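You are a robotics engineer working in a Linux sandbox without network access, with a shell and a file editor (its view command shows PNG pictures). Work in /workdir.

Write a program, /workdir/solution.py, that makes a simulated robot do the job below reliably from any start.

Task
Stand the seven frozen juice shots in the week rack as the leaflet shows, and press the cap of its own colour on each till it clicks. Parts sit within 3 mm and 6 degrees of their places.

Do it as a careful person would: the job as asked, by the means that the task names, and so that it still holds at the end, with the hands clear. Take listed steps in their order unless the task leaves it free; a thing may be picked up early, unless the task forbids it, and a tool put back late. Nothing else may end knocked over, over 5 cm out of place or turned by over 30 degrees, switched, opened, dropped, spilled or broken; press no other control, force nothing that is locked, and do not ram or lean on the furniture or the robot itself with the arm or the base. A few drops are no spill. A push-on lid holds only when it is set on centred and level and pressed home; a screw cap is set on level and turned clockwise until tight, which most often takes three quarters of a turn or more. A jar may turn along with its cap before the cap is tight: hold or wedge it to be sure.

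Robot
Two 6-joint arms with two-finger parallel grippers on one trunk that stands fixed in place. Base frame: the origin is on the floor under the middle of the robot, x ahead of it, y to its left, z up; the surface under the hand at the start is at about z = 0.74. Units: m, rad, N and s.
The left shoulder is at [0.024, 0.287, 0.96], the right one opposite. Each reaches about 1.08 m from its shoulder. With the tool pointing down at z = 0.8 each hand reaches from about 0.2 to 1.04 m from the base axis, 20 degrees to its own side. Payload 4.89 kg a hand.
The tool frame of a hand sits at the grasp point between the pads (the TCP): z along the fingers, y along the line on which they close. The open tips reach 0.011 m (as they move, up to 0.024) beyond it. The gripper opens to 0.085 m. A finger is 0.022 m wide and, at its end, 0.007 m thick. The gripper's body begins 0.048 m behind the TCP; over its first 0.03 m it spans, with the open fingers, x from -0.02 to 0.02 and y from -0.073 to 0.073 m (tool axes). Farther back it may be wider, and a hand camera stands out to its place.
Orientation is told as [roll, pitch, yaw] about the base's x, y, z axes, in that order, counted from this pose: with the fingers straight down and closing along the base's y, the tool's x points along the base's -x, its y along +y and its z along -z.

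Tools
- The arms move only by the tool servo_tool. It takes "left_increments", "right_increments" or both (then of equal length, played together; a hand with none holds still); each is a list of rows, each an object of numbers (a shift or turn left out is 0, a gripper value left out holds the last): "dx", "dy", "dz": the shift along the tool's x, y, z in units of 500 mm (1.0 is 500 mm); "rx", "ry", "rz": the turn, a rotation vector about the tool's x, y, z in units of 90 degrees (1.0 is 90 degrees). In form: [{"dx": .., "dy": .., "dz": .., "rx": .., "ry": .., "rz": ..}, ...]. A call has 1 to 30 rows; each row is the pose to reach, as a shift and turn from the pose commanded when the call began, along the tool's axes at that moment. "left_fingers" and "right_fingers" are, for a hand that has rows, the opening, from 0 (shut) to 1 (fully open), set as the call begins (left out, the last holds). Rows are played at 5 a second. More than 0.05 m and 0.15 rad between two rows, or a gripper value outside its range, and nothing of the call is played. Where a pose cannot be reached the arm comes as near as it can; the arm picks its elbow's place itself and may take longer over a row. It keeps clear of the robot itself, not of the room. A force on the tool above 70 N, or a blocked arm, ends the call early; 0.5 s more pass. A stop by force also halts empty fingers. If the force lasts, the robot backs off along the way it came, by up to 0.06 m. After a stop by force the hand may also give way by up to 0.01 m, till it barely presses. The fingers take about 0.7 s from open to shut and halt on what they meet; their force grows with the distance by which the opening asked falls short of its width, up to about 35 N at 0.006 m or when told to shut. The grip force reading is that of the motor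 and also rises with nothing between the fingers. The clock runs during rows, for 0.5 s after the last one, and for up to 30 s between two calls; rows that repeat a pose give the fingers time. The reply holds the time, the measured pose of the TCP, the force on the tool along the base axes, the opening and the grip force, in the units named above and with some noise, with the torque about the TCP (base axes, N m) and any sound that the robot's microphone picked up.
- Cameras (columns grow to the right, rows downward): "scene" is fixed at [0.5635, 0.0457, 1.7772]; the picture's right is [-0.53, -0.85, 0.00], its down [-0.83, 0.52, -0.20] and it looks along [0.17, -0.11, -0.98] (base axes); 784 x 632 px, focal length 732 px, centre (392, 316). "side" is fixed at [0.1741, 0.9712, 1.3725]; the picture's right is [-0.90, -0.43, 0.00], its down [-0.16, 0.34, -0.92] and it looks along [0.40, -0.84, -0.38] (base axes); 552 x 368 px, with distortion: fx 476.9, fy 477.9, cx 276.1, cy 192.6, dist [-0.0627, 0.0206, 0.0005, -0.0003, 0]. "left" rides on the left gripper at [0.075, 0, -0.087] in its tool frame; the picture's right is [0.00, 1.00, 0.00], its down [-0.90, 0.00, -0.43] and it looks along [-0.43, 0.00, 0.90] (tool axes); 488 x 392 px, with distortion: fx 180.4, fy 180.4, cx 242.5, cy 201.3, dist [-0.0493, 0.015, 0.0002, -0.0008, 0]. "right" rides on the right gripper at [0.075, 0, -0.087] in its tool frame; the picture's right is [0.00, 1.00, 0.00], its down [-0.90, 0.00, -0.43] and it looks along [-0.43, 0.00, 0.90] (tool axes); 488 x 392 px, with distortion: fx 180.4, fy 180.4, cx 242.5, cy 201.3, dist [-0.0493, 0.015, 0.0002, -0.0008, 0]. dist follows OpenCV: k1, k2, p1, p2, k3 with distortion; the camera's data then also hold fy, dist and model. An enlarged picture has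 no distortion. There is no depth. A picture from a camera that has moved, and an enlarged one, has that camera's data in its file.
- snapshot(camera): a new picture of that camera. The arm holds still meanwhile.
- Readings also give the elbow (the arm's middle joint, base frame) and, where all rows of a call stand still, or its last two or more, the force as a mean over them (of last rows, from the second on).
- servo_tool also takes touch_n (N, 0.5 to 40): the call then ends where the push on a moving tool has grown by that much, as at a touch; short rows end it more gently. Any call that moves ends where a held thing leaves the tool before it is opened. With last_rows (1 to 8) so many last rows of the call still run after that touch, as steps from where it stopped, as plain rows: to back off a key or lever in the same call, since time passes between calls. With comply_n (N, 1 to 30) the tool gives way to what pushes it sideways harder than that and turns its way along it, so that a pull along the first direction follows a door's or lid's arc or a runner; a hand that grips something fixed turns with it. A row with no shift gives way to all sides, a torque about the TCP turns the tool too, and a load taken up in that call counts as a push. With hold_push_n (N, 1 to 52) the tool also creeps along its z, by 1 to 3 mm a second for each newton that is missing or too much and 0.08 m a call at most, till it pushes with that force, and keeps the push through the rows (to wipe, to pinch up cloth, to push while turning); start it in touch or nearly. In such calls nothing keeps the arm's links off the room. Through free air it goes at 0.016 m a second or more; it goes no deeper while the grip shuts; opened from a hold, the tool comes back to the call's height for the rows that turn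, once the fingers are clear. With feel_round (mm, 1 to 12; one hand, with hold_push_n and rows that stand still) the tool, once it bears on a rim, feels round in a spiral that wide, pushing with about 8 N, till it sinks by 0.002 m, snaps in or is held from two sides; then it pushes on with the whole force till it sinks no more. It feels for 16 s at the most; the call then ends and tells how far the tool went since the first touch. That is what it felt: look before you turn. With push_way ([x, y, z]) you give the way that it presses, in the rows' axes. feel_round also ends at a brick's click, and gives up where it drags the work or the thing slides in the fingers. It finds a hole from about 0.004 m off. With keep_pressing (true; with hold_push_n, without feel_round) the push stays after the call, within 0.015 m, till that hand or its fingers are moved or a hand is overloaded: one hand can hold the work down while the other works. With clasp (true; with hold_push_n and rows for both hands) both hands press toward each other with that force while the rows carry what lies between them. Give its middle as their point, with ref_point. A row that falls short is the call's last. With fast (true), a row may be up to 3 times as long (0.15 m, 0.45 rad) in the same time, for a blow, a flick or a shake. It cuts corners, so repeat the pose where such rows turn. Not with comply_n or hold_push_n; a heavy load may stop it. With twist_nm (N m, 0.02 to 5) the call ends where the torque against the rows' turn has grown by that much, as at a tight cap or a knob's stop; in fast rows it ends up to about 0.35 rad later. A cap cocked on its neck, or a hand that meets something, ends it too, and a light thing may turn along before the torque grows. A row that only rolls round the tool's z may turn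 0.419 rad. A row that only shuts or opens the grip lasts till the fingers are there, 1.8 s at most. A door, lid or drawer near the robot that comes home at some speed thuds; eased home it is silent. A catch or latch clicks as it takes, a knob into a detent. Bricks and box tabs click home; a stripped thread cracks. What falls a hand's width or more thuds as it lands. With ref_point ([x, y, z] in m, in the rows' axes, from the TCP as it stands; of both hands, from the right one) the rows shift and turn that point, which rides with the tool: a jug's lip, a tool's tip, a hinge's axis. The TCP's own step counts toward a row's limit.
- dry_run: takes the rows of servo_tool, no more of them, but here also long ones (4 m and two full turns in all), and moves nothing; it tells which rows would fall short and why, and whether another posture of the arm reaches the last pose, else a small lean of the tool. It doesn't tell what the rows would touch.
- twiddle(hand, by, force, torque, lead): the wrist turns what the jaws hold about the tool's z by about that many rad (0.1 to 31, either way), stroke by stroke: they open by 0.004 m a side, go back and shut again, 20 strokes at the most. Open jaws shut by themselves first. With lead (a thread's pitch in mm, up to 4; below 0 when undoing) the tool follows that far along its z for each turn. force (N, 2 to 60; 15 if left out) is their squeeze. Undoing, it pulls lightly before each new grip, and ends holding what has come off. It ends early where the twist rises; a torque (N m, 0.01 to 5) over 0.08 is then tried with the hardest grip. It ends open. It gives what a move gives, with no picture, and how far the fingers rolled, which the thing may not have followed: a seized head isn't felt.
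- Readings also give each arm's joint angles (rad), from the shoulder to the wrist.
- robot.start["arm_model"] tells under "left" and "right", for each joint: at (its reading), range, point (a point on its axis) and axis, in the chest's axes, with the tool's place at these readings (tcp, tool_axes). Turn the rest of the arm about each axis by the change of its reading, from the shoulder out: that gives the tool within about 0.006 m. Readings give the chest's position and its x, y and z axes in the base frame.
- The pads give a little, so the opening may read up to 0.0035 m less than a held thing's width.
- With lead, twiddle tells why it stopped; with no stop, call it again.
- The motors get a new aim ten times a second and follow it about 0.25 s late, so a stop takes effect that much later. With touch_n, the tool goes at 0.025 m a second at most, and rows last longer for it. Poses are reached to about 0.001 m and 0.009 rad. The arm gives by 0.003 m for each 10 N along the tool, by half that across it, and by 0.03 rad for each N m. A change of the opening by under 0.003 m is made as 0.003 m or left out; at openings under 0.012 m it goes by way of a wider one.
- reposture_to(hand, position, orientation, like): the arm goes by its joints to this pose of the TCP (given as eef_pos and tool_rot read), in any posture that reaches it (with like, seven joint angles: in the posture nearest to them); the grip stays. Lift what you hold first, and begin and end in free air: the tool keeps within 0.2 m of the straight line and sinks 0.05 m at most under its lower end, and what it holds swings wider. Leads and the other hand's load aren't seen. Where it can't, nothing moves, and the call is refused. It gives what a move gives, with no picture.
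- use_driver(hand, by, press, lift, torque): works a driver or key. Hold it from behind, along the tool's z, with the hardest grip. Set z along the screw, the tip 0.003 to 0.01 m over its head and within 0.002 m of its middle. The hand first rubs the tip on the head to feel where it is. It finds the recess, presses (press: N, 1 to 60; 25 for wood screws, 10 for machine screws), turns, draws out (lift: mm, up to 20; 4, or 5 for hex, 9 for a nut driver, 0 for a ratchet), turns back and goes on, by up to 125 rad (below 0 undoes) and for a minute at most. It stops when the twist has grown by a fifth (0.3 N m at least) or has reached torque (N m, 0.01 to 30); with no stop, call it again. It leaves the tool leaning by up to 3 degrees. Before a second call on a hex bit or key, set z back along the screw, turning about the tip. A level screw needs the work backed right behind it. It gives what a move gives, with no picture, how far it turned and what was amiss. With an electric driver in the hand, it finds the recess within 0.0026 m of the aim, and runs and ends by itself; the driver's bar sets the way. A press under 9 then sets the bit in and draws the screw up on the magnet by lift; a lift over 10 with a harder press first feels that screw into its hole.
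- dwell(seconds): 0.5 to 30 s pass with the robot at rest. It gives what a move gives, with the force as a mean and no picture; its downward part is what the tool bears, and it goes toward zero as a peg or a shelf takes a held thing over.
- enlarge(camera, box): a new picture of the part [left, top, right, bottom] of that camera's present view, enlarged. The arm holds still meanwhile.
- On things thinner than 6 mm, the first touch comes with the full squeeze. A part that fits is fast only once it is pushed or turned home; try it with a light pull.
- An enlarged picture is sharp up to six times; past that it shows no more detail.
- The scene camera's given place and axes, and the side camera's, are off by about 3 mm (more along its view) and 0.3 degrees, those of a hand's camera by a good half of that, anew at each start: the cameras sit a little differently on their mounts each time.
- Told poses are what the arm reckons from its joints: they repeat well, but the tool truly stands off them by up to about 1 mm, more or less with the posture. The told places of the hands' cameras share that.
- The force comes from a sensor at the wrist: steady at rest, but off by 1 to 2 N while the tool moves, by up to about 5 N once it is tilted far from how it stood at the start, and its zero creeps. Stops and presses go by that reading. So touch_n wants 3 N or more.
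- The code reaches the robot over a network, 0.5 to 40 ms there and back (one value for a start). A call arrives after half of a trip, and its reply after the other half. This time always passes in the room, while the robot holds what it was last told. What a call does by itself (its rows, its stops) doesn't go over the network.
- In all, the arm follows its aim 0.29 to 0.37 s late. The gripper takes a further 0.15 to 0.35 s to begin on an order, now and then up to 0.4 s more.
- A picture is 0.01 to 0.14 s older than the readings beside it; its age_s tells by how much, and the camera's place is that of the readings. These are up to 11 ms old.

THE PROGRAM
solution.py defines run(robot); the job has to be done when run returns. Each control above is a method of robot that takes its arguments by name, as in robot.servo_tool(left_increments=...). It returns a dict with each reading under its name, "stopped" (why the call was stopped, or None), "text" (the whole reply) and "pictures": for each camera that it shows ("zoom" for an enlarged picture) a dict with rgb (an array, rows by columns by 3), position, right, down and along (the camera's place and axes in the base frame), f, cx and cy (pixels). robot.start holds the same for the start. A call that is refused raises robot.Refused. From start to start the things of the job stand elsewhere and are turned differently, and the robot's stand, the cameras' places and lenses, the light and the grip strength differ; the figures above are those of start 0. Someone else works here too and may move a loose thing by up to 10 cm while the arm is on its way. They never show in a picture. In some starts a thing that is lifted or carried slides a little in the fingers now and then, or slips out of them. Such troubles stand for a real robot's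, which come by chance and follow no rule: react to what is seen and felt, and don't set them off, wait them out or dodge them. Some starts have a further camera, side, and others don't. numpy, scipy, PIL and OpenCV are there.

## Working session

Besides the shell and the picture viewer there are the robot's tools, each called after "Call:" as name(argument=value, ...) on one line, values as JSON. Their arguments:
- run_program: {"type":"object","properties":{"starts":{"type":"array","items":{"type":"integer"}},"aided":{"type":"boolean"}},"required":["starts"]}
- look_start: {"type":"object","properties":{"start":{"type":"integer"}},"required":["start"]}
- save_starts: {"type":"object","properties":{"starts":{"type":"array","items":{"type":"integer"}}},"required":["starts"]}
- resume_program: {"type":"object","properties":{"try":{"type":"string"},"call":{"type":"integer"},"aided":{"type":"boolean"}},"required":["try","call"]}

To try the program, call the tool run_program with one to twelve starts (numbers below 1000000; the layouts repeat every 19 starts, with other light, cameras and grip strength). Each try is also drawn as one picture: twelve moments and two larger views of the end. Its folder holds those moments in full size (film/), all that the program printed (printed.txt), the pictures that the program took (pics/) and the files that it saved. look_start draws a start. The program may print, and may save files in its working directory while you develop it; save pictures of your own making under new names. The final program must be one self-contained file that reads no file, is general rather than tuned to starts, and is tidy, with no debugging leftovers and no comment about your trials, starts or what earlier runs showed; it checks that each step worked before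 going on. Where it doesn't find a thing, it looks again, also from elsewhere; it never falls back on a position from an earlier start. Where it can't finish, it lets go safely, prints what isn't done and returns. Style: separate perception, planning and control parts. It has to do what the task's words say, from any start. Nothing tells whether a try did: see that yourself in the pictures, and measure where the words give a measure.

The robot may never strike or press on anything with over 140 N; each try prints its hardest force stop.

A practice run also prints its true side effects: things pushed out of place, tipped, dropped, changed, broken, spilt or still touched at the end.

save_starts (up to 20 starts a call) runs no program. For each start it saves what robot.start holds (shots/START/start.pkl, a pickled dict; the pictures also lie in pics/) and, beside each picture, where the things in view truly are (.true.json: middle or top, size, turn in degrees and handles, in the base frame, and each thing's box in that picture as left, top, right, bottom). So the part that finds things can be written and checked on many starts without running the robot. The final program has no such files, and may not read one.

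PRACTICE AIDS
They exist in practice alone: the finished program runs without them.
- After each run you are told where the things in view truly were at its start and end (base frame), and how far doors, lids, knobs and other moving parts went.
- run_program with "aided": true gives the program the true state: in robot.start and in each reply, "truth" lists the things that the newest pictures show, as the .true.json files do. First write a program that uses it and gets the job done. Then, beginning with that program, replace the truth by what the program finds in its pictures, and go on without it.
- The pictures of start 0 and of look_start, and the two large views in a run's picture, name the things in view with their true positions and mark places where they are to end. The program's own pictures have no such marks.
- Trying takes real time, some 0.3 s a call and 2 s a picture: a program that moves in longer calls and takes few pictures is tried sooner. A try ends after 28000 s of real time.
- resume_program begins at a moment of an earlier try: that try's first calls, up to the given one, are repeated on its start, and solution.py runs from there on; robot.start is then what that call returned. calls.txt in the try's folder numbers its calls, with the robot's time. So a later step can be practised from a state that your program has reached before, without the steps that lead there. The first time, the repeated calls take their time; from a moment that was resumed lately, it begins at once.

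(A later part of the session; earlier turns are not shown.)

Call:
run_program(starts=[400,401,402,403,404,405,406,407,408,409,410,411])

```text
start 400: the program ran to its end; ended at 714 s after 333 calls; force stops 0; side effects: none; picture: runs/024_start400/film.png
truly, at the start (base frame, m): week rack middle [0.831, 0.026, 0.755], turned -87.0 degrees; ginger shot bottle middle [0.787, 0.245, 0.781], turned 43.0 degrees; kale shot bottle middle [0.682, 0.211, 0.781], turned 16.0 degrees; beet shot bottle middle [0.684, 0.063, 0.781], turned 137.0 degrees; carrot shot bottle middle [0.695, -0.165, 0.781], turned -163.0 degrees; coconut shot bottle middle [0.612, 0.016, 0.781], turned 61.0 degrees; berry shot bottle middle [0.886, 0.266, 0.781], turned 88.0 degrees; melon shot bottle middle [0.514, 0.155, 0.781], turned 121.0 degrees; yellow bottle cap middle [0.74, -0.232, 0.748], turned 59.0 degrees; green bottle cap middle [0.578, -0.048, 0.748], turned -1.0 degrees; purple bottle cap middle [0.725, -0.008, 0.748], turned -109.0 degrees; orange bottle cap middle [0.866, -0.201, 0.748], turned -18.0 degrees; white bottle cap middle [0.589, -0.203, 0.748], turned -99.0 degrees; red bottle cap middle [0.624, -0.118, 0.748], turned 39.0 degrees; pink bottle cap middle [0.809, -0.182, 0.748], turned 139.0 degrees; pulp cup middle [0.79, 0.368, 0.793], turned -90.0 degrees
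truly, at the end (base frame, m): week rack middle [0.831, 0.026, 0.755], turned -87.0 degrees; ginger shot bottle middle [0.86, 0.117, 0.789], turned -87.0 degrees; kale shot bottle middle [0.863, 0.058, 0.789], turned -86.0 degrees; beet shot bottle middle [0.866, -0.002, 0.789], turned -88.0 degrees; carrot shot bottle middle [0.87, -0.061, 0.789], turned -87.0 degrees; coconut shot bottle middle [0.805, 0.085, 0.789], turned -88.0 degrees; berry shot bottle middle [0.806, 0.026, 0.789], turned -89.0 degrees; melon shot bottle middle [0.81, -0.034, 0.789], turned -89.0 degrees; yellow bottle cap middle [0.86, 0.117, 0.825], turned 59.0 degrees; green bottle cap middle [0.863, 0.058, 0.825], turned 35.0 degrees; purple bottle cap middle [0.866, -0.002, 0.825], turned -109.0 degrees; orange bottle cap middle [0.87, -0.061, 0.825], turned -18.0 degrees; white bottle cap middle [0.805, 0.085, 0.825], turned -99.0 degrees; red bottle cap middle [0.806, 0.026, 0.825], turned 39.0 degrees; pink bottle cap middle [0.81, -0.034, 0.825], turned 139.0 degrees; hopper middle [0.665, 0.44, 0.766], turned -90.0 degrees
All seven shots stand in the rack with their caps on.

start 401: the program ran to its end; ended at 731 s after 347 calls; force stops 0; side effects: none; picture: runs/024_start401/film.png
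truly, at the start (base frame, m): week rack middle [0.825, -0.004, 0.755], turned -84.0 degrees; ginger shot bottle middle [0.931, 0.293, 0.781], turned 133.0 degrees; kale shot bottle middle [0.692, 0.219, 0.781], turned 170.0 degrees; beet shot bottle middle [0.843, 0.243, 0.781], turned -175.0 degrees; carrot shot bottle middle [0.53, 0.094, 0.781], turned 146.0 degrees; coconut shot bottle middle [0.606, 0.114, 0.781], turned -146.0 degrees; berry shot bottle middle [0.592, 0.183, 0.781], turned -63.0 degrees; melon shot bottle middle [0.696, -0.043, 0.781], turned -82.0 degrees; yellow bottle cap middle [0.824, -0.332, 0.748], turned 168.0 degrees; green bottle cap middle [0.57, -0.081, 0.748], turned -166.0 degrees; purple bottle cap middle [0.701, 0.083, 0.748], turned 159.0 degrees; orange bottle cap middle [0.852, -0.19, 0.748], turned -137.0 degrees; white bottle cap middle [0.567, -0.242, 0.748], turned 34.0 degrees; red bottle cap middle [0.713, -0.258, 0.748], turned 156.0 degrees; pink bottle cap middle [0.772, -0.19, 0.748], turned 32.0 degrees; hopper middle [0.665, 0.44, 0.766], turned -90.0 degrees
truly, at the end (base frame, m): week rack middle [0.825, -0.004, 0.755], turned -84.0 degrees; ginger shot bottle middle [0.85, 0.09, 0.789], turned -85.0 degrees; kale shot bottle middle [0.857, 0.03, 0.789], turned -85.0 degrees; beet shot bottle middle [0.863, -0.031, 0.789], turned -86.0 degrees; carrot shot bottle middle [0.868, -0.091, 0.789], turned -85.0 degrees; coconut shot bottle middle [0.795, 0.053, 0.789], turned -85.0 degrees; berry shot bottle middle [0.801, -0.007, 0.789], turned -85.0 degrees; melon shot bottle middle [0.806, -0.066, 0.789], turned -83.0 degrees; yellow bottle cap middle [0.85, 0.09, 0.825], turned 168.0 degrees; green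 bottle cap middle [0.857, 0.03, 0.825], turned -150.0 degrees; purple bottle cap middle [0.863, -0.031, 0.825], turned 159.0 degrees; orange bottle cap middle [0.868, -0.091, 0.825], turned -137.0 degrees; white bottle cap middle [0.795, 0.053, 0.825], turned 33.0 degrees; red bottle cap middle [0.801, -0.007, 0.825], turned 155.0 degrees; pink bottle cap middle [0.806, -0.066, 0.825], turned 31.0 degrees; hopper middle [0.665, 0.44, 0.766], turned -90.0 degrees
green cap: it slipped out of the fingers
All seven shots stand in the rack with their caps on.

start 402: the program ran to its end; ended at 685 s after 334 calls; force stops 0; side effects: none; picture: runs/024_start402/film.png
truly, at the start (base frame, m): week rack middle [0.868, -0.09, 0.755], turned -87.0 degrees; ginger shot bottle middle [0.718, -0.125, 0.781], turned 76.0 degrees; kale shot bottle middle [0.629, -0.153, 0.781], turned -110.0 degrees; beet shot bottle middle [0.612, 0.162, 0.781], turned 121.0 degrees; carrot shot bottle middle [0.789, 0.129, 0.781], turned 158.0 degrees; coconut shot bottle middle [0.87, 0.161, 0.781], turned 12.0 degrees; berry shot bottle middle [0.952, 0.209, 0.781], turned -67.0 degrees; melon shot bottle middle [0.576, -0.048, 0.781], turned -89.0 degrees; yellow bottle cap middle [0.73, -0.217, 0.748], turned 18.0 degrees; green bottle cap middle [0.744, -0.361, 0.748], turned 123.0 degrees; purple bottle cap middle [0.711, -0.07, 0.748], turned 6.0 degrees; orange bottle cap middle [0.939, -0.367, 0.748], turned 132.0 degrees; white bottle cap middle [0.731, -0.283, 0.748], turned 109.0 degrees; red bottle cap middle [0.84, -0.403, 0.748], turned 164.0 degrees; pink bottle cap middle [0.841, -0.283, 0.748], turned 13.0 degrees; hopper middle [0.715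, 0.34, 0.766], turned -90.0 degrees
truly, at the end (base frame, m): week rack middle [0.868, -0.09, 0.755], turned -87.0 degrees; ginger shot bottle middle [0.898, 0.002, 0.789], turned -86.0 degrees; kale shot bottle middle [0.901, -0.059, 0.789], turned -88.0 degrees; beet shot bottle middle [0.903, -0.118, 0.789], turned -87.0 degrees; carrot shot bottle middle [0.907, -0.177, 0.789], turned -88.0 degrees; coconut shot bottle middle [0.841, -0.03, 0.789], turned -85.0 degrees; berry shot bottle middle [0.844, -0.091, 0.789], turned -87.0 degrees; melon shot bottle middle [0.847, -0.15, 0.789], turned -89.0 degrees; yellow bottle cap middle [0.898, 0.002, 0.825], turned 18.0 degrees; green bottle cap middle [0.901, -0.059, 0.825], turned 138.0 degrees; purple bottle cap middle [0.903, -0.118, 0.825], turned 6.0 degrees; orange bottle cap middle [0.907, -0.177, 0.825], turned 147.0 degrees; white bottle cap middle [0.841, -0.03, 0.825], turned 109.0 degrees; red bottle cap middle [0.844, -0.091, 0.825], turned -116.0 degrees; pink bottle cap middle [0.847, -0.15, 0.825], turned 13.0 degrees; spout stopper middle [0.695, 0.442, 0.752], turned -90.0 degrees
All seven shots stand in the rack with their caps on.

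start 403: the program ran to its end; ended at 884 s after 398 calls; force stops 0; side effects: none; picture: runs/024_start403/film.png
truly, at the start (base frame, m): week rack middle [0.843, 0.013, 0.755], turned -91.0 degrees; ginger shot bottle middle [0.644, 0.123, 0.781], turned 122.0 degrees; kale shot bottle middle [0.7, -0.073, 0.781], turned 110.0 degrees; beet shot bottle middle [0.729, 0.001, 0.781], turned 12.0 degrees; carrot shot bottle middle [0.886, 0.26, 0.781], turned 118.0 degrees; coconut shot bottle middle [0.729, 0.069, 0.781], turned -179.0 degrees; berry shot bottle middle [0.586, 0.252, 0.781], turned 56.0 degrees; melon shot bottle middle [0.98, 0.158, 0.781], turned -18.0 degrees; yellow bottle cap middle [0.84, -0.198, 0.748], turned 107.0 degrees; green bottle cap middle [0.609, -0.119, 0.748], turned 116.0 degrees; purple bottle cap middle [0.81, 0.226, 0.748], turned -78.0 degrees; orange bottle cap middle [0.888, -0.394, 0.748], turned 55.0 degrees; white bottle cap middle [0.698, -0.166, 0.748], turned -51.0 degrees; red bottle cap middle [0.734, -0.236, 0.748], turned 135.0 degrees; pink bottle cap middle [0.73, -0.381, 0.748], turned -46.0 degrees; hopper middle [0.715, 0.44, 0.766], turned -90.0 degrees
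truly, at the end (base frame, m): week rack middle [0.843, 0.013, 0.755], turned -91.0 degrees; ginger shot bottle middle [0.879, 0.102, 0.789], turned -92.0 degrees; kale shot bottle middle [0.879, 0.042, 0.789], turned -91.0 degrees; beet shot bottle middle [0.877, -0.018, 0.789], turned -91.0 degrees; carrot shot bottle middle [0.877, -0.078, 0.789], turned -90.0 degrees; coconut shot bottle middle [0.82, 0.073, 0.789], turned -90.0 degrees; berry shot bottle middle [0.819, 0.013, 0.789], turned -90.0 degrees; melon shot bottle middle [0.818, -0.046, 0.789], turned -92.0 degrees; yellow bottle cap middle [0.879, 0.102, 0.825], turned 107.0 degrees; green bottle cap middle [0.879, 0.042, 0.825], turned 115.0 degrees; purple bottle cap middle [0.877, -0.018, 0.825], turned -78.0 degrees; orange bottle cap middle [0.877, -0.078, 0.825], turned 120.0 degrees; white bottle cap middle [0.82, 0.073, 0.825], turned -51.0 degrees; red bottle cap middle [0.819, 0.013, 0.825], turned 135.0 degrees; pink bottle cap middle [0.818, -0.046, 0.825], turned -6.0 degrees; hopper middle [0.715, 0.44, 0.766], turned -90.0 degrees
purple bottle: it slipped out of the fingers
All seven shots stand in the rack with their caps on.

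start 404: the program ran to its end; ended at 721 s after 334 calls; force stops 0; side effects: none; picture: runs/024_start404/film.png
truly, at the start (base frame, m): week rack middle [0.781, -0.029, 0.755], turned -89.0 degrees; ginger shot bottle middle [0.542, -0.081, 0.781], turned 53.0 degrees; kale shot bottle middle [0.472, 0.105, 0.781], turned 86.0 degrees; beet shot bottle middle [0.639, -0.01, 0.781], turned 23.0 degrees; carrot shot bottle middle [0.676, 0.173, 0.781], turned -50.0 degrees; coconut shot bottle middle [0.56, 0.096, 0.781], turned 147.0 degrees; berry shot bottle middle [0.839, 0.282, 0.781], turned 125.0 degrees; melon shot bottle middle [0.587, 0.172, 0.781], turned 73.0 degrees; yellow bottle cap middle [0.622, -0.201, 0.748], turned 92.0 degrees; green bottle cap middle [0.542, -0.364, 0.748], turned -91.0 degrees; purple bottle cap middle [0.69, -0.213, 0.748], turned 116.0 degrees; orange bottle cap middle [0.745, -0.3, 0.748], turned 109.0 degrees; white bottle cap middle [0.743, -0.443, 0.748], turned -146.0 degrees; red bottle cap middle [0.851, -0.378, 0.748], turned 117.0 degrees; pink bottle cap middle [0.663, -0.09, 0.748], turned -127.0 degrees; pulp cup middle [0.74, 0.318, 0.793], turned -90.0 degrees
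truly, at the end (base frame, m): week rack middle [0.782, -0.029, 0.755], turned -89.0 degrees; ginger shot bottle middle [0.817, 0.062, 0.789], turned -90.0 degrees; kale shot bottle middle [0.815, 0.002, 0.789], turned -88.0 degrees; beet shot bottle middle [0.816, -0.058, 0.789], turned -89.0 degrees; carrot shot bottle middle [0.817, -0.118, 0.789], turned -90.0 degrees; coconut shot bottle middle [0.757, 0.03, 0.789], turned -90.0 degrees; berry shot bottle middle [0.758, -0.03, 0.789], turned -90.0 degrees; melon shot bottle middle [0.757, -0.089, 0.789], turned -92.0 degrees; yellow bottle cap middle [0.817, 0.062, 0.825], turned 92.0 degrees; green bottle cap middle [0.815, 0.002, 0.825], turned -91.0 degrees; purple bottle cap middle [0.816, -0.058, 0.825], turned 116.0 degrees; orange bottle cap middle [0.817, -0.118, 0.825], turned 109.0 degrees; white bottle cap middle [0.757, 0.03, 0.825], turned -47.0 degrees; red bottle cap middle [0.758, -0.03, 0.825], turned 163.0 degrees; pink bottle cap middle [0.757, -0.089, 0.825], turned -127.0 degrees; hopper middle [0.615, 0.39, 0.766], turned -90.0 degrees
All seven shots stand in the rack with their caps on.

start 405: the program ran to its end; ended at 851 s after 393 calls; force stops 0; side effects: none; picture: runs/024_start405/film.png
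truly, at the start (base frame, m): week rack middle [0.904, -0.112, 0.755], turned -81.0 degrees; ginger shot bottle middle [0.701, -0.024, 0.781], turned 143.0 degrees; kale shot bottle middle [0.856, 0.223, 0.781], turned 171.0 degrees; beet shot bottle middle [0.913, 0.139, 0.781], turned -42.0 degrees; carrot shot bottle middle [0.997, 0.179, 0.781], turned 158.0 degrees; coconut shot bottle middle [0.664, 0.061, 0.781], turned -152.0 degrees; berry shot bottle middle [0.794, 0.255, 0.781], turned 168.0 degrees; melon shot bottle middle [0.783, 0.197, 0.781], turned 161.0 degrees; yellow bottle cap middle [0.875, -0.387, 0.748], turned -114.0 degrees; green bottle cap middle [0.67, -0.157, 0.748], turned 42.0 degrees; purple bottle cap middle [0.887, -0.3, 0.748], turned 125.0 degrees; orange bottle cap middle [0.748, -0.103, 0.748], turned -177.0 degrees; white bottle cap middle [0.61, -0.162, 0.748], turned 109.0 degrees; red bottle cap middle [0.784, 0.017, 0.748], turned -167.0 degrees; pink bottle cap middle [0.664, -0.095, 0.748], turned 177.0 degrees; hopper middle [0.765, 0.39, 0.766], turned -90.0 degrees
truly, at the end (base frame, m): week rack middle [0.904, -0.112, 0.755], turned -81.0 degrees; ginger shot bottle middle [0.926, -0.019, 0.789], turned -82.0 degrees; kale shot bottle middle [0.934, -0.077, 0.789], turned -82.0 degrees; beet shot bottle middle [0.944, -0.137, 0.789], turned -82.0 degrees; carrot shot bottle middle [0.952, -0.196, 0.789], turned -81.0 degrees; coconut shot bottle middle [0.872, -0.057, 0.789], turned -83.0 degrees; berry shot bottle middle [0.881, -0.117, 0.789], turned -81.0 degrees; melon shot bottle middle [0.89, -0.176, 0.789], turned -82.0 degrees; yellow bottle cap middle [0.926, -0.019, 0.825], turned -80.0 degrees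; green bottle cap middle [0.934, -0.077, 0.825], turned 27.0 degrees; purple bottle cap middle [0.944, -0.137, 0.825], turned 125.0 degrees; orange bottle cap middle [0.952, -0.196, 0.825], turned -178.0 degrees; white bottle cap middle [0.872, -0.057, 0.825], turned 108.0 degrees; red bottle cap middle [0.881, -0.117, 0.825], turned -167.0 degrees; pink bottle cap middle [0.89, -0.176, 0.825], turned 176.0 degrees; spout stopper middle [0.745, 0.492, 0.752], turned -90.0 degrees
All seven shots stand in the rack with their caps on.

start 406: the program ran to its end; ended at 671 s after 342 calls; force stops 0; side effects: none; picture: runs/024_start406/film.png
truly, at the start (base frame, m): week rack middle [0.762, -0.048, 0.755], turned -91.0 degrees; ginger shot bottle middle [0.623, 0.175, 0.781], turned 28.0 degrees; kale shot bottle middle [0.736, 0.197, 0.781], turned 166.0 degrees; beet shot bottle middle [0.625, 0.043, 0.781], turned -40.0 degrees; carrot shot bottle middle [0.754, 0.121, 0.781], turned -21.0 degrees; coconut shot bottle middle [0.488, 0.114, 0.781], turned -36.0 degrees; berry shot bottle middle [0.753, 0.267, 0.781], turned -123.0 degrees; melon shot bottle middle [0.624, -0.165, 0.781], turned 151.0 degrees; yellow bottle cap middle [0.469, -0.061, 0.748], turned 42.0 degrees; green bottle cap middle [0.8, -0.221, 0.748], turned 138.0 degrees; purple bottle cap middle [0.659, -0.27, 0.748], turned -28.0 degrees; orange bottle cap middle [0.739, -0.31, 0.748], turned -84.0 degrees; white bottle cap middle [0.732, -0.259, 0.748], turned -175.0 degrees; red bottle cap middle [0.556, 0.129, 0.748], turned -33.0 degrees; pink bottle cap middle [0.55, -0.091, 0.748], turned -2.0 degrees; pulp cup middle [0.74, 0.368, 0.793], turned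 -90.0 degrees
truly, at the end (base frame, m): week rack middle [0.762, -0.048, 0.755], turned -91.0 degrees; ginger shot bottle middle [0.799, 0.041, 0.789], turned -90.0 degrees; kale shot bottle middle [0.797, -0.019, 0.789], turned -91.0 degrees; beet shot bottle middle [0.796, -0.079, 0.789], turned -91.0 degrees; carrot shot bottle middle [0.796, -0.139, 0.789], turned -90.0 degrees; coconut shot bottle middle [0.738, 0.012, 0.789], turned -91.0 degrees; berry shot bottle middle [0.738, -0.048, 0.789], turned -90.0 degrees; melon shot bottle middle [0.738, -0.107, 0.789], turned -89.0 degrees; yellow bottle cap middle [0.799, 0.041, 0.825], turned 41.0 degrees; green bottle cap middle [0.797, -0.019, 0.825], turned 128.0 degrees; purple bottle cap middle [0.796, -0.079, 0.825], turned -28.0 degrees; orange bottle cap middle [0.796, -0.139, 0.825], turned -119.0 degrees; white bottle cap middle [0.738, 0.012, 0.825], turned -176.0 degrees; red bottle cap middle [0.738, -0.048, 0.825], turned -33.0 degrees; pink bottle cap middle [0.738, -0.107, 0.825], turned -2.0 degrees; hopper middle [0.615, 0.44, 0.766], turned -90.0 degrees
red bottle: it slipped out of the fingers
All seven shots stand in the rack with their caps on.

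start 407: the program ran to its end; ended at 744 s after 354 calls; force stops 0; side effects: none; picture: runs/024_start407/film.png
truly, at the start (base frame, m): week rack middle [0.782, -0.108, 0.755], turned -87.0 degrees; ginger shot bottle middle [0.92, 0.231, 0.781], turned -154.0 degrees; kale shot bottle middle [0.705, 0.07, 0.781], turned 4.0 degrees; beet shot bottle middle [0.512, 0.029, 0.781], turned 142.0 degrees; carrot shot bottle middle [0.779, 0.223, 0.781], turned -107.0 degrees; coconut shot bottle middle [0.667, -0.202, 0.781], turned 142.0 degrees; berry shot bottle middle [0.476, 0.182, 0.781], turned 47.0 degrees; melon shot bottle middle [0.618, 0.062, 0.781], turned 151.0 degrees; yellow bottle cap middle [0.446, -0.147, 0.748], turned 144.0 degrees; green bottle cap middle [0.898, -0.34, 0.748], turned -169.0 degrees; purple bottle cap middle [0.649, -0.372, 0.748], turned 59.0 degrees; orange bottle cap middle [0.669, -0.319, 0.748], turned 100.0 degrees; white bottle cap middle [0.57, -0.129, 0.748], turned 86.0 degrees; red bottle cap middle [0.53, -0.238, 0.748], turned 149.0 degrees; pink bottle cap middle [0.65, -0.12, 0.748], turned -120.0 degrees; hopper middle [0.615, 0.39, 0.766], turned -90.0 degrees
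truly, at the end (base frame, m): week rack middle [0.782, -0.107, 0.755], turned -87.0 degrees; ginger shot bottle middle [0.812, -0.015, 0.789], turned -86.0 degrees; kale shot bottle middle [0.816, -0.075, 0.789], turned -86.0 degrees; beet shot bottle middle [0.818, -0.136, 0.789], turned -87.0 degrees; carrot shot bottle middle [0.821, -0.195, 0.789], turned -88.0 degrees; coconut shot bottle middle [0.754, -0.049, 0.789], turned -88.0 degrees; berry shot bottle middle [0.758, -0.11, 0.789], turned -87.0 degrees; melon shot bottle middle [0.762, -0.169, 0.789], turned -86.0 degrees; yellow bottle cap middle [0.812, -0.015, 0.825], turned 144.0 degrees; green bottle cap middle [0.816, -0.075, 0.825], turned -93.0 degrees; purple bottle cap middle [0.818, -0.136, 0.825], turned 69.0 degrees; orange bottle cap middle [0.821, -0.195, 0.825], turned 99.0 degrees; white bottle cap middle [0.754, -0.049, 0.825], turned 86.0 degrees; red bottle cap middle [0.758, -0.11, 0.825], turned 149.0 degrees; pink bottle cap middle [0.762, -0.169, 0.825], turned -120.0 degrees; hopper middle [0.615, 0.39, 0.766], turned -90.0 degrees
green bottle: it slipped out of the fingers
All seven shots stand in the rack with their caps on.

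start 408: the program ran to its end; ended at 792 s after 365 calls; force stops 0; side effects: none; picture: runs/024_start408/film.png
truly, at the start (base frame, m): week rack middle [0.823, -0.018, 0.755], turned -88.0 degrees; ginger shot bottle middle [0.776, 0.299, 0.781], turned 101.0 degrees; kale shot bottle middle [0.605, -0.287, 0.781], turned -32.0 degrees; beet shot bottle middle [0.614, 0.281, 0.781], turned 71.0 degrees; carrot shot bottle middle [0.616, -0.064, 0.781], turned 40.0 degrees; coconut shot bottle middle [0.688, 0.224, 0.781], turned 22.0 degrees; berry shot bottle middle [0.75, 0.163, 0.781], turned 156.0 degrees; melon shot bottle middle [0.664, 0.037, 0.781], turned 146.0 degrees; yellow bottle cap middle [0.846, -0.366, 0.748], turned 76.0 degrees; green bottle cap middle [0.59, 0.064, 0.748], turned 5.0 degrees; purple bottle cap middle [0.668, 0.15, 0.748], turned -12.0 degrees; orange bottle cap middle [0.758, -0.231, 0.748], turned 5.0 degrees; white bottle cap middle [0.731, -0.32, 0.748], turned -108.0 degrees; red bottle cap middle [0.642, -0.132, 0.748], turned -2.0 degrees; pink bottle cap middle [0.7, -0.122, 0.748], turned -50.0 degrees; hopper middle [0.665, 0.44, 0.766], turned -90.0 degrees
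truly, at the end (base frame, m): week rack middle [0.825, -0.018, 0.755], turned -89.0 degrees; ginger shot bottle middle [0.857, 0.073, 0.789], turned -92.0 degrees; kale shot bottle middle [0.86, 0.012, 0.789], turned -89.0 degrees; beet shot bottle middle [0.862, -0.047, 0.789], turned -88.0 degrees; carrot shot bottle middle [0.862, -0.107, 0.789], turned -88.0 degrees; coconut shot bottle middle [0.8, 0.042, 0.789], turned -88.0 degrees; berry shot bottle middle [0.801, -0.017, 0.789], turned -89.0 degrees; melon shot bottle middle [0.802, -0.078, 0.789], turned -89.0 degrees; yellow bottle cap middle [0.857, 0.073, 0.825], turned 106.0 degrees; green bottle cap middle [0.86, 0.012, 0.825], turned 5.0 degrees; purple bottle cap middle [0.862, -0.047, 0.825], turned -20.0 degrees; orange bottle cap middle [0.862, -0.107, 0.825], turned 5.0 degrees; white bottle cap middle [0.8, 0.042, 0.825], turned -108.0 degrees; red bottle cap middle [0.801, -0.017, 0.825], turned -2.0 degrees; pink bottle cap middle [0.802, -0.078, 0.825], turned -50.0 degrees; hopper middle [0.665, 0.44, 0.766], turned -90.0 degrees
orange bottle: it slipped out of the fingers
All seven shots stand in the rack with their caps on.

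start 409: the program ran to its end; ended at 670 s after 344 calls; force stops 0; side effects: none; picture: runs/024_start409/film.png
truly, at the start (base frame, m): week rack middle [0.803, -0.076, 0.755], turned -82.0 degrees; ginger shot bottle middle [0.608, -0.134, 0.781], turned 29.0 degrees; kale shot bottle middle [0.556, -0.043, 0.781], turned 108.0 degrees; beet shot bottle middle [0.73, 0.096, 0.781], turned -169.0 degrees; carrot shot bottle middle [0.759, 0.18, 0.781], turned -99.0 degrees; coconut shot bottle middle [0.583, 0.152, 0.781], turned -147.0 degrees; berry shot bottle middle [0.624, -0.062, 0.781], turned 90.0 degrees; melon shot bottle middle [0.676, -0.001, 0.781], turned -163.0 degrees; yellow bottle cap middle [0.678, -0.431, 0.748], turned -173.0 degrees; green bottle cap middle [0.718, -0.31, 0.748], turned -113.0 degrees; purple bottle cap middle [0.688, -0.368, 0.748], turned -58.0 degrees; orange bottle cap middle [0.533, -0.176, 0.748], turned -22.0 degrees; white bottle cap middle [0.792, -0.263, 0.748], turned -71.0 degrees; red bottle cap middle [0.827, -0.384, 0.748], turned 7.0 degrees; pink bottle cap middle [0.682, -0.201, 0.748], turned 135.0 degrees; hopper middle [0.665, 0.39, 0.766], turned -90.0 degrees
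truly, at the end (base frame, m): week rack middle [0.803, -0.076, 0.755], turned -82.0 degrees; ginger shot bottle middle [0.824, 0.019, 0.789], turned -81.0 degrees; kale shot bottle middle [0.833, -0.041, 0.789], turned -83.0 degrees; beet shot bottle middle [0.842, -0.101, 0.789], turned -82.0 degrees; carrot shot bottle middle [0.851, -0.16, 0.789], turned -83.0 degrees; coconut shot bottle middle [0.771, -0.019, 0.789], turned -82.0 degrees; berry shot bottle middle [0.779, -0.078, 0.789], turned -82.0 degrees; melon shot bottle middle [0.788, -0.138, 0.789], turned -83.0 degrees; yellow bottle cap middle [0.824, 0.019, 0.825], turned -99.0 degrees; green bottle cap middle [0.833, -0.041, 0.825], turned -113.0 degrees; purple bottle cap middle [0.842, -0.101, 0.825], turned -58.0 degrees; orange bottle cap middle [0.851, -0.16, 0.825], turned -22.0 degrees; white bottle cap middle [0.771, -0.019, 0.825], turned -71.0 degrees; red bottle cap middle [0.779, -0.078, 0.825], turned 52.0 degrees; pink bottle cap middle [0.788, -0.138, 0.825], turned 135.0 degrees; hopper middle [0.665, 0.39, 0.766], turned -90.0 degrees
All seven shots stand in the rack with their caps on.

start 410: the program ran to its end; ended at 744 s after 361 calls; force stops 0; side effects: none; picture: runs/024_start410/film.png
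truly, at the start (base frame, m): week rack middle [0.853, -0.021, 0.755], turned -96.0 degrees; ginger shot bottle middle [0.619, -0.047, 0.781], turned 57.0 degrees; kale shot bottle middle [0.974, 0.342, 0.781], turned 18.0 degrees; beet shot bottle middle [1.03, 0.24, 0.781], turned -20.0 degrees; carrot shot bottle middle [0.717, 0.039, 0.781], turned 124.0 degrees; coconut shot bottle middle [0.928, 0.249, 0.781], turned -152.0 degrees; berry shot bottle middle [0.653, 0.192, 0.781], turned 20.0 degrees; melon shot bottle middle [0.71, 0.18, 0.781], turned -91.0 degrees; yellow bottle cap middle [0.722, -0.223, 0.748], turned -159.0 degrees; green bottle cap middle [0.722, -0.096, 0.748], turned -79.0 degrees; purple bottle cap middle [0.697, -0.158, 0.748], turned -10.0 degrees; orange bottle cap middle [0.873, -0.206, 0.748], turned -80.0 degrees; white bottle cap middle [0.667, -0.233, 0.748], turned -50.0 degrees; red bottle cap middle [0.746, -0.282, 0.748], turned 157.0 degrees; pink bottle cap middle [0.955, -0.31, 0.748], turned -103.0 degrees; hopper middle [0.715, 0.44, 0.766], turned -90.0 degrees
truly, at the end (base frame, m): week rack middle [0.853, -0.02, 0.755], turned -96.0 degrees; ginger shot bottle middle [0.897, 0.066, 0.789], turned -95.0 degrees; kale shot bottle middle [0.891, 0.006, 0.789], turned -97.0 degrees; beet shot bottle middle [0.885, -0.054, 0.789], turned -97.0 degrees; carrot shot bottle middle [0.879, -0.114, 0.789], turned -98.0 degrees; coconut shot bottle middle [0.836, 0.042, 0.789], turned -96.0 degrees; berry shot bottle middle [0.83, -0.018, 0.789], turned -96.0 degrees; melon shot bottle middle [0.824, -0.077, 0.789], turned -95.0 degrees; yellow bottle cap middle [0.897, 0.066, 0.825], turned -159.0 degrees; green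 bottle cap middle [0.891, 0.006, 0.825], turned -79.0 degrees; purple bottle cap middle [0.885, -0.054, 0.825], turned -9.0 degrees; orange bottle cap middle [0.879, -0.114, 0.825], turned -80.0 degrees; white bottle cap middle [0.836, 0.042, 0.825], turned -50.0 degrees; red bottle cap middle [0.83, -0.018, 0.825], turned 156.0 degrees; pink bottle cap middle [0.824, -0.077, 0.825], turned -103.0 degrees; hopper middle [0.715, 0.44, 0.766], turned -90.0 degrees
All seven shots stand in the rack with their caps on.

start 411: the program ran to its end; ended at 685 s after 325 calls; force stops 0; side effects: none; picture: runs/024_start411/film.png
truly, at the start (base frame, m): week rack middle [0.836, -0.017, 0.755], turned -92.0 degrees; ginger shot bottle middle [0.587, 0.176, 0.781], turned 56.0 degrees; kale shot bottle middle [0.684, 0.136, 0.781], turned 16.0 degrees; beet shot bottle middle [0.843, 0.144, 0.781], turned 175.0 degrees; carrot shot bottle middle [0.553, 0.043, 0.781], turned -62.0 degrees; coconut shot bottle middle [0.608, -0.03, 0.781], turned -83.0 degrees; berry shot bottle middle [0.631, 0.309, 0.781], turned 108.0 degrees; melon shot bottle middle [0.774, 0.18, 0.781], turned 114.0 degrees; yellow bottle cap middle [0.835, -0.315, 0.748], turned -62.0 degrees; green bottle cap middle [0.653, -0.114, 0.748], turned -30.0 degrees; purple bottle cap middle [0.711, 0.221, 0.748], turned -25.0 degrees; orange bottle cap middle [0.949, -0.278, 0.748], turned -175.0 degrees; white bottle cap middle [0.694, 0.073, 0.748], turned -86.0 degrees; red bottle cap middle [0.732, -0.314, 0.748], turned 131.0 degrees; pink bottle cap middle [0.881, -0.195, 0.748], turned 41.0 degrees; hopper middle [0.715, 0.44, 0.766], turned -90.0 degrees
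truly, at the end (base frame, m): week rack middle [0.836, -0.017, 0.755], turned -92.0 degrees; ginger shot bottle middle [0.874, 0.071, 0.789], turned -91.0 degrees; kale shot bottle middle [0.872, 0.012, 0.789], turned -92.0 degrees; beet shot bottle middle [0.869, -0.048, 0.789], turned -92.0 degrees; carrot shot bottle middle [0.868, -0.109, 0.789], turned -93.0 degrees; coconut shot bottle middle [0.815, 0.043, 0.789], turned -91.0 degrees; berry shot bottle middle [0.811, -0.017, 0.789], turned -93.0 degrees; melon shot bottle middle [0.811, -0.076, 0.789], turned -93.0 degrees; yellow bottle cap middle [0.874, 0.071, 0.825], turned -62.0 degrees; green bottle cap middle [0.872, 0.012, 0.825], turned -30.0 degrees; purple bottle cap middle [0.869, -0.048, 0.825], turned -25.0 degrees; orange bottle cap middle [0.868, -0.109, 0.825], turned -176.0 degrees; white bottle cap middle [0.815, 0.043, 0.825], turned -86.0 degrees; red bottle cap middle [0.811, -0.017, 0.825], turned 131.0 degrees; pink bottle cap middle [0.811, -0.076, 0.825], turned 40.0 degrees; hopper middle [0.715, 0.44, 0.766], turned -90.0 degrees
All seven shots stand in the rack with their caps on.
```

View /workdir/runs/024_start408/film.png

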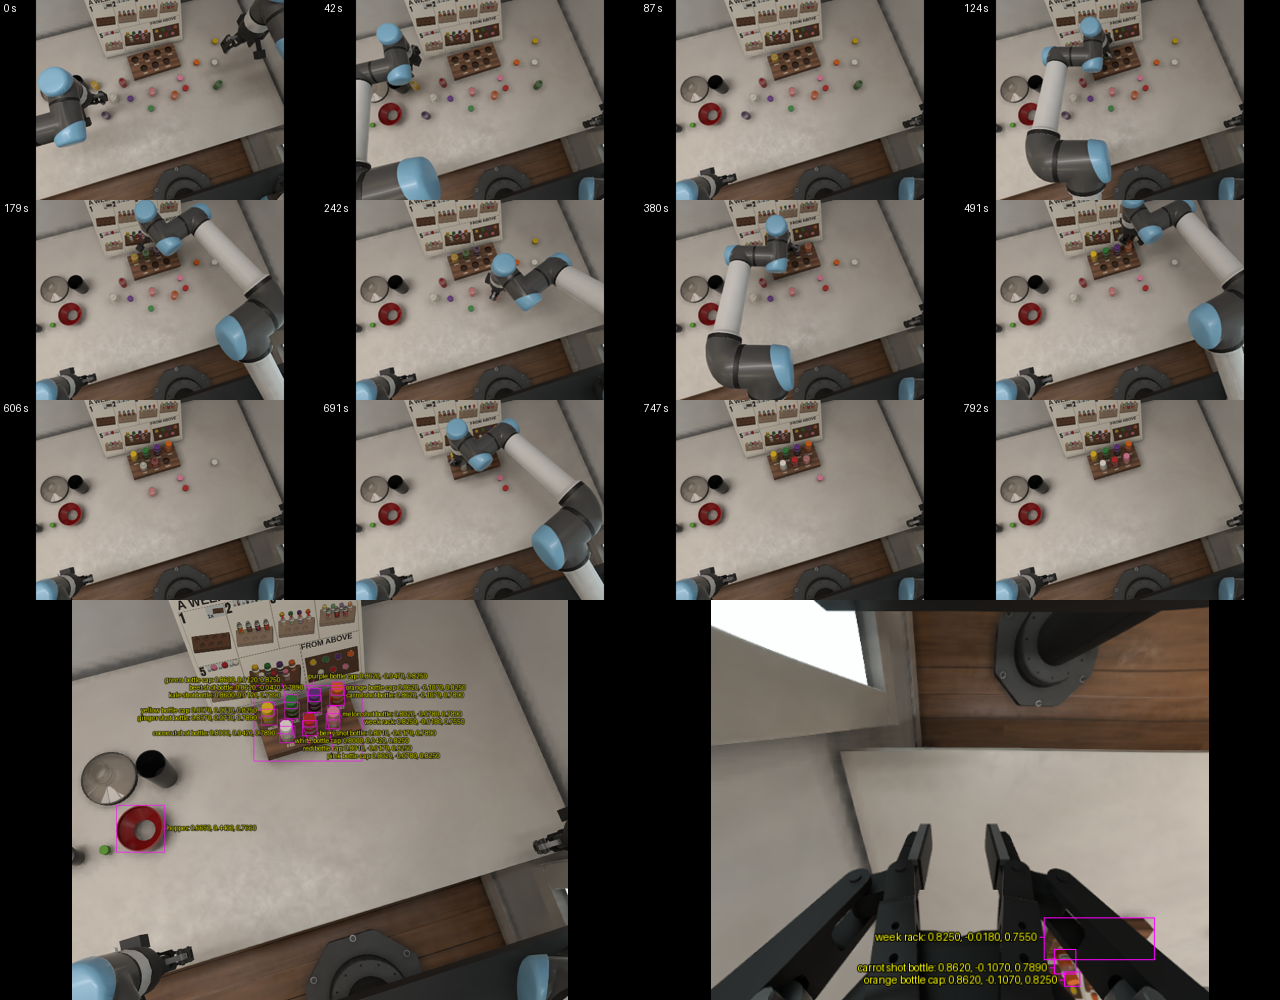

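```bash
cd /workdir && cp final.py dev/final_024.py
```

```text
(no output)
```

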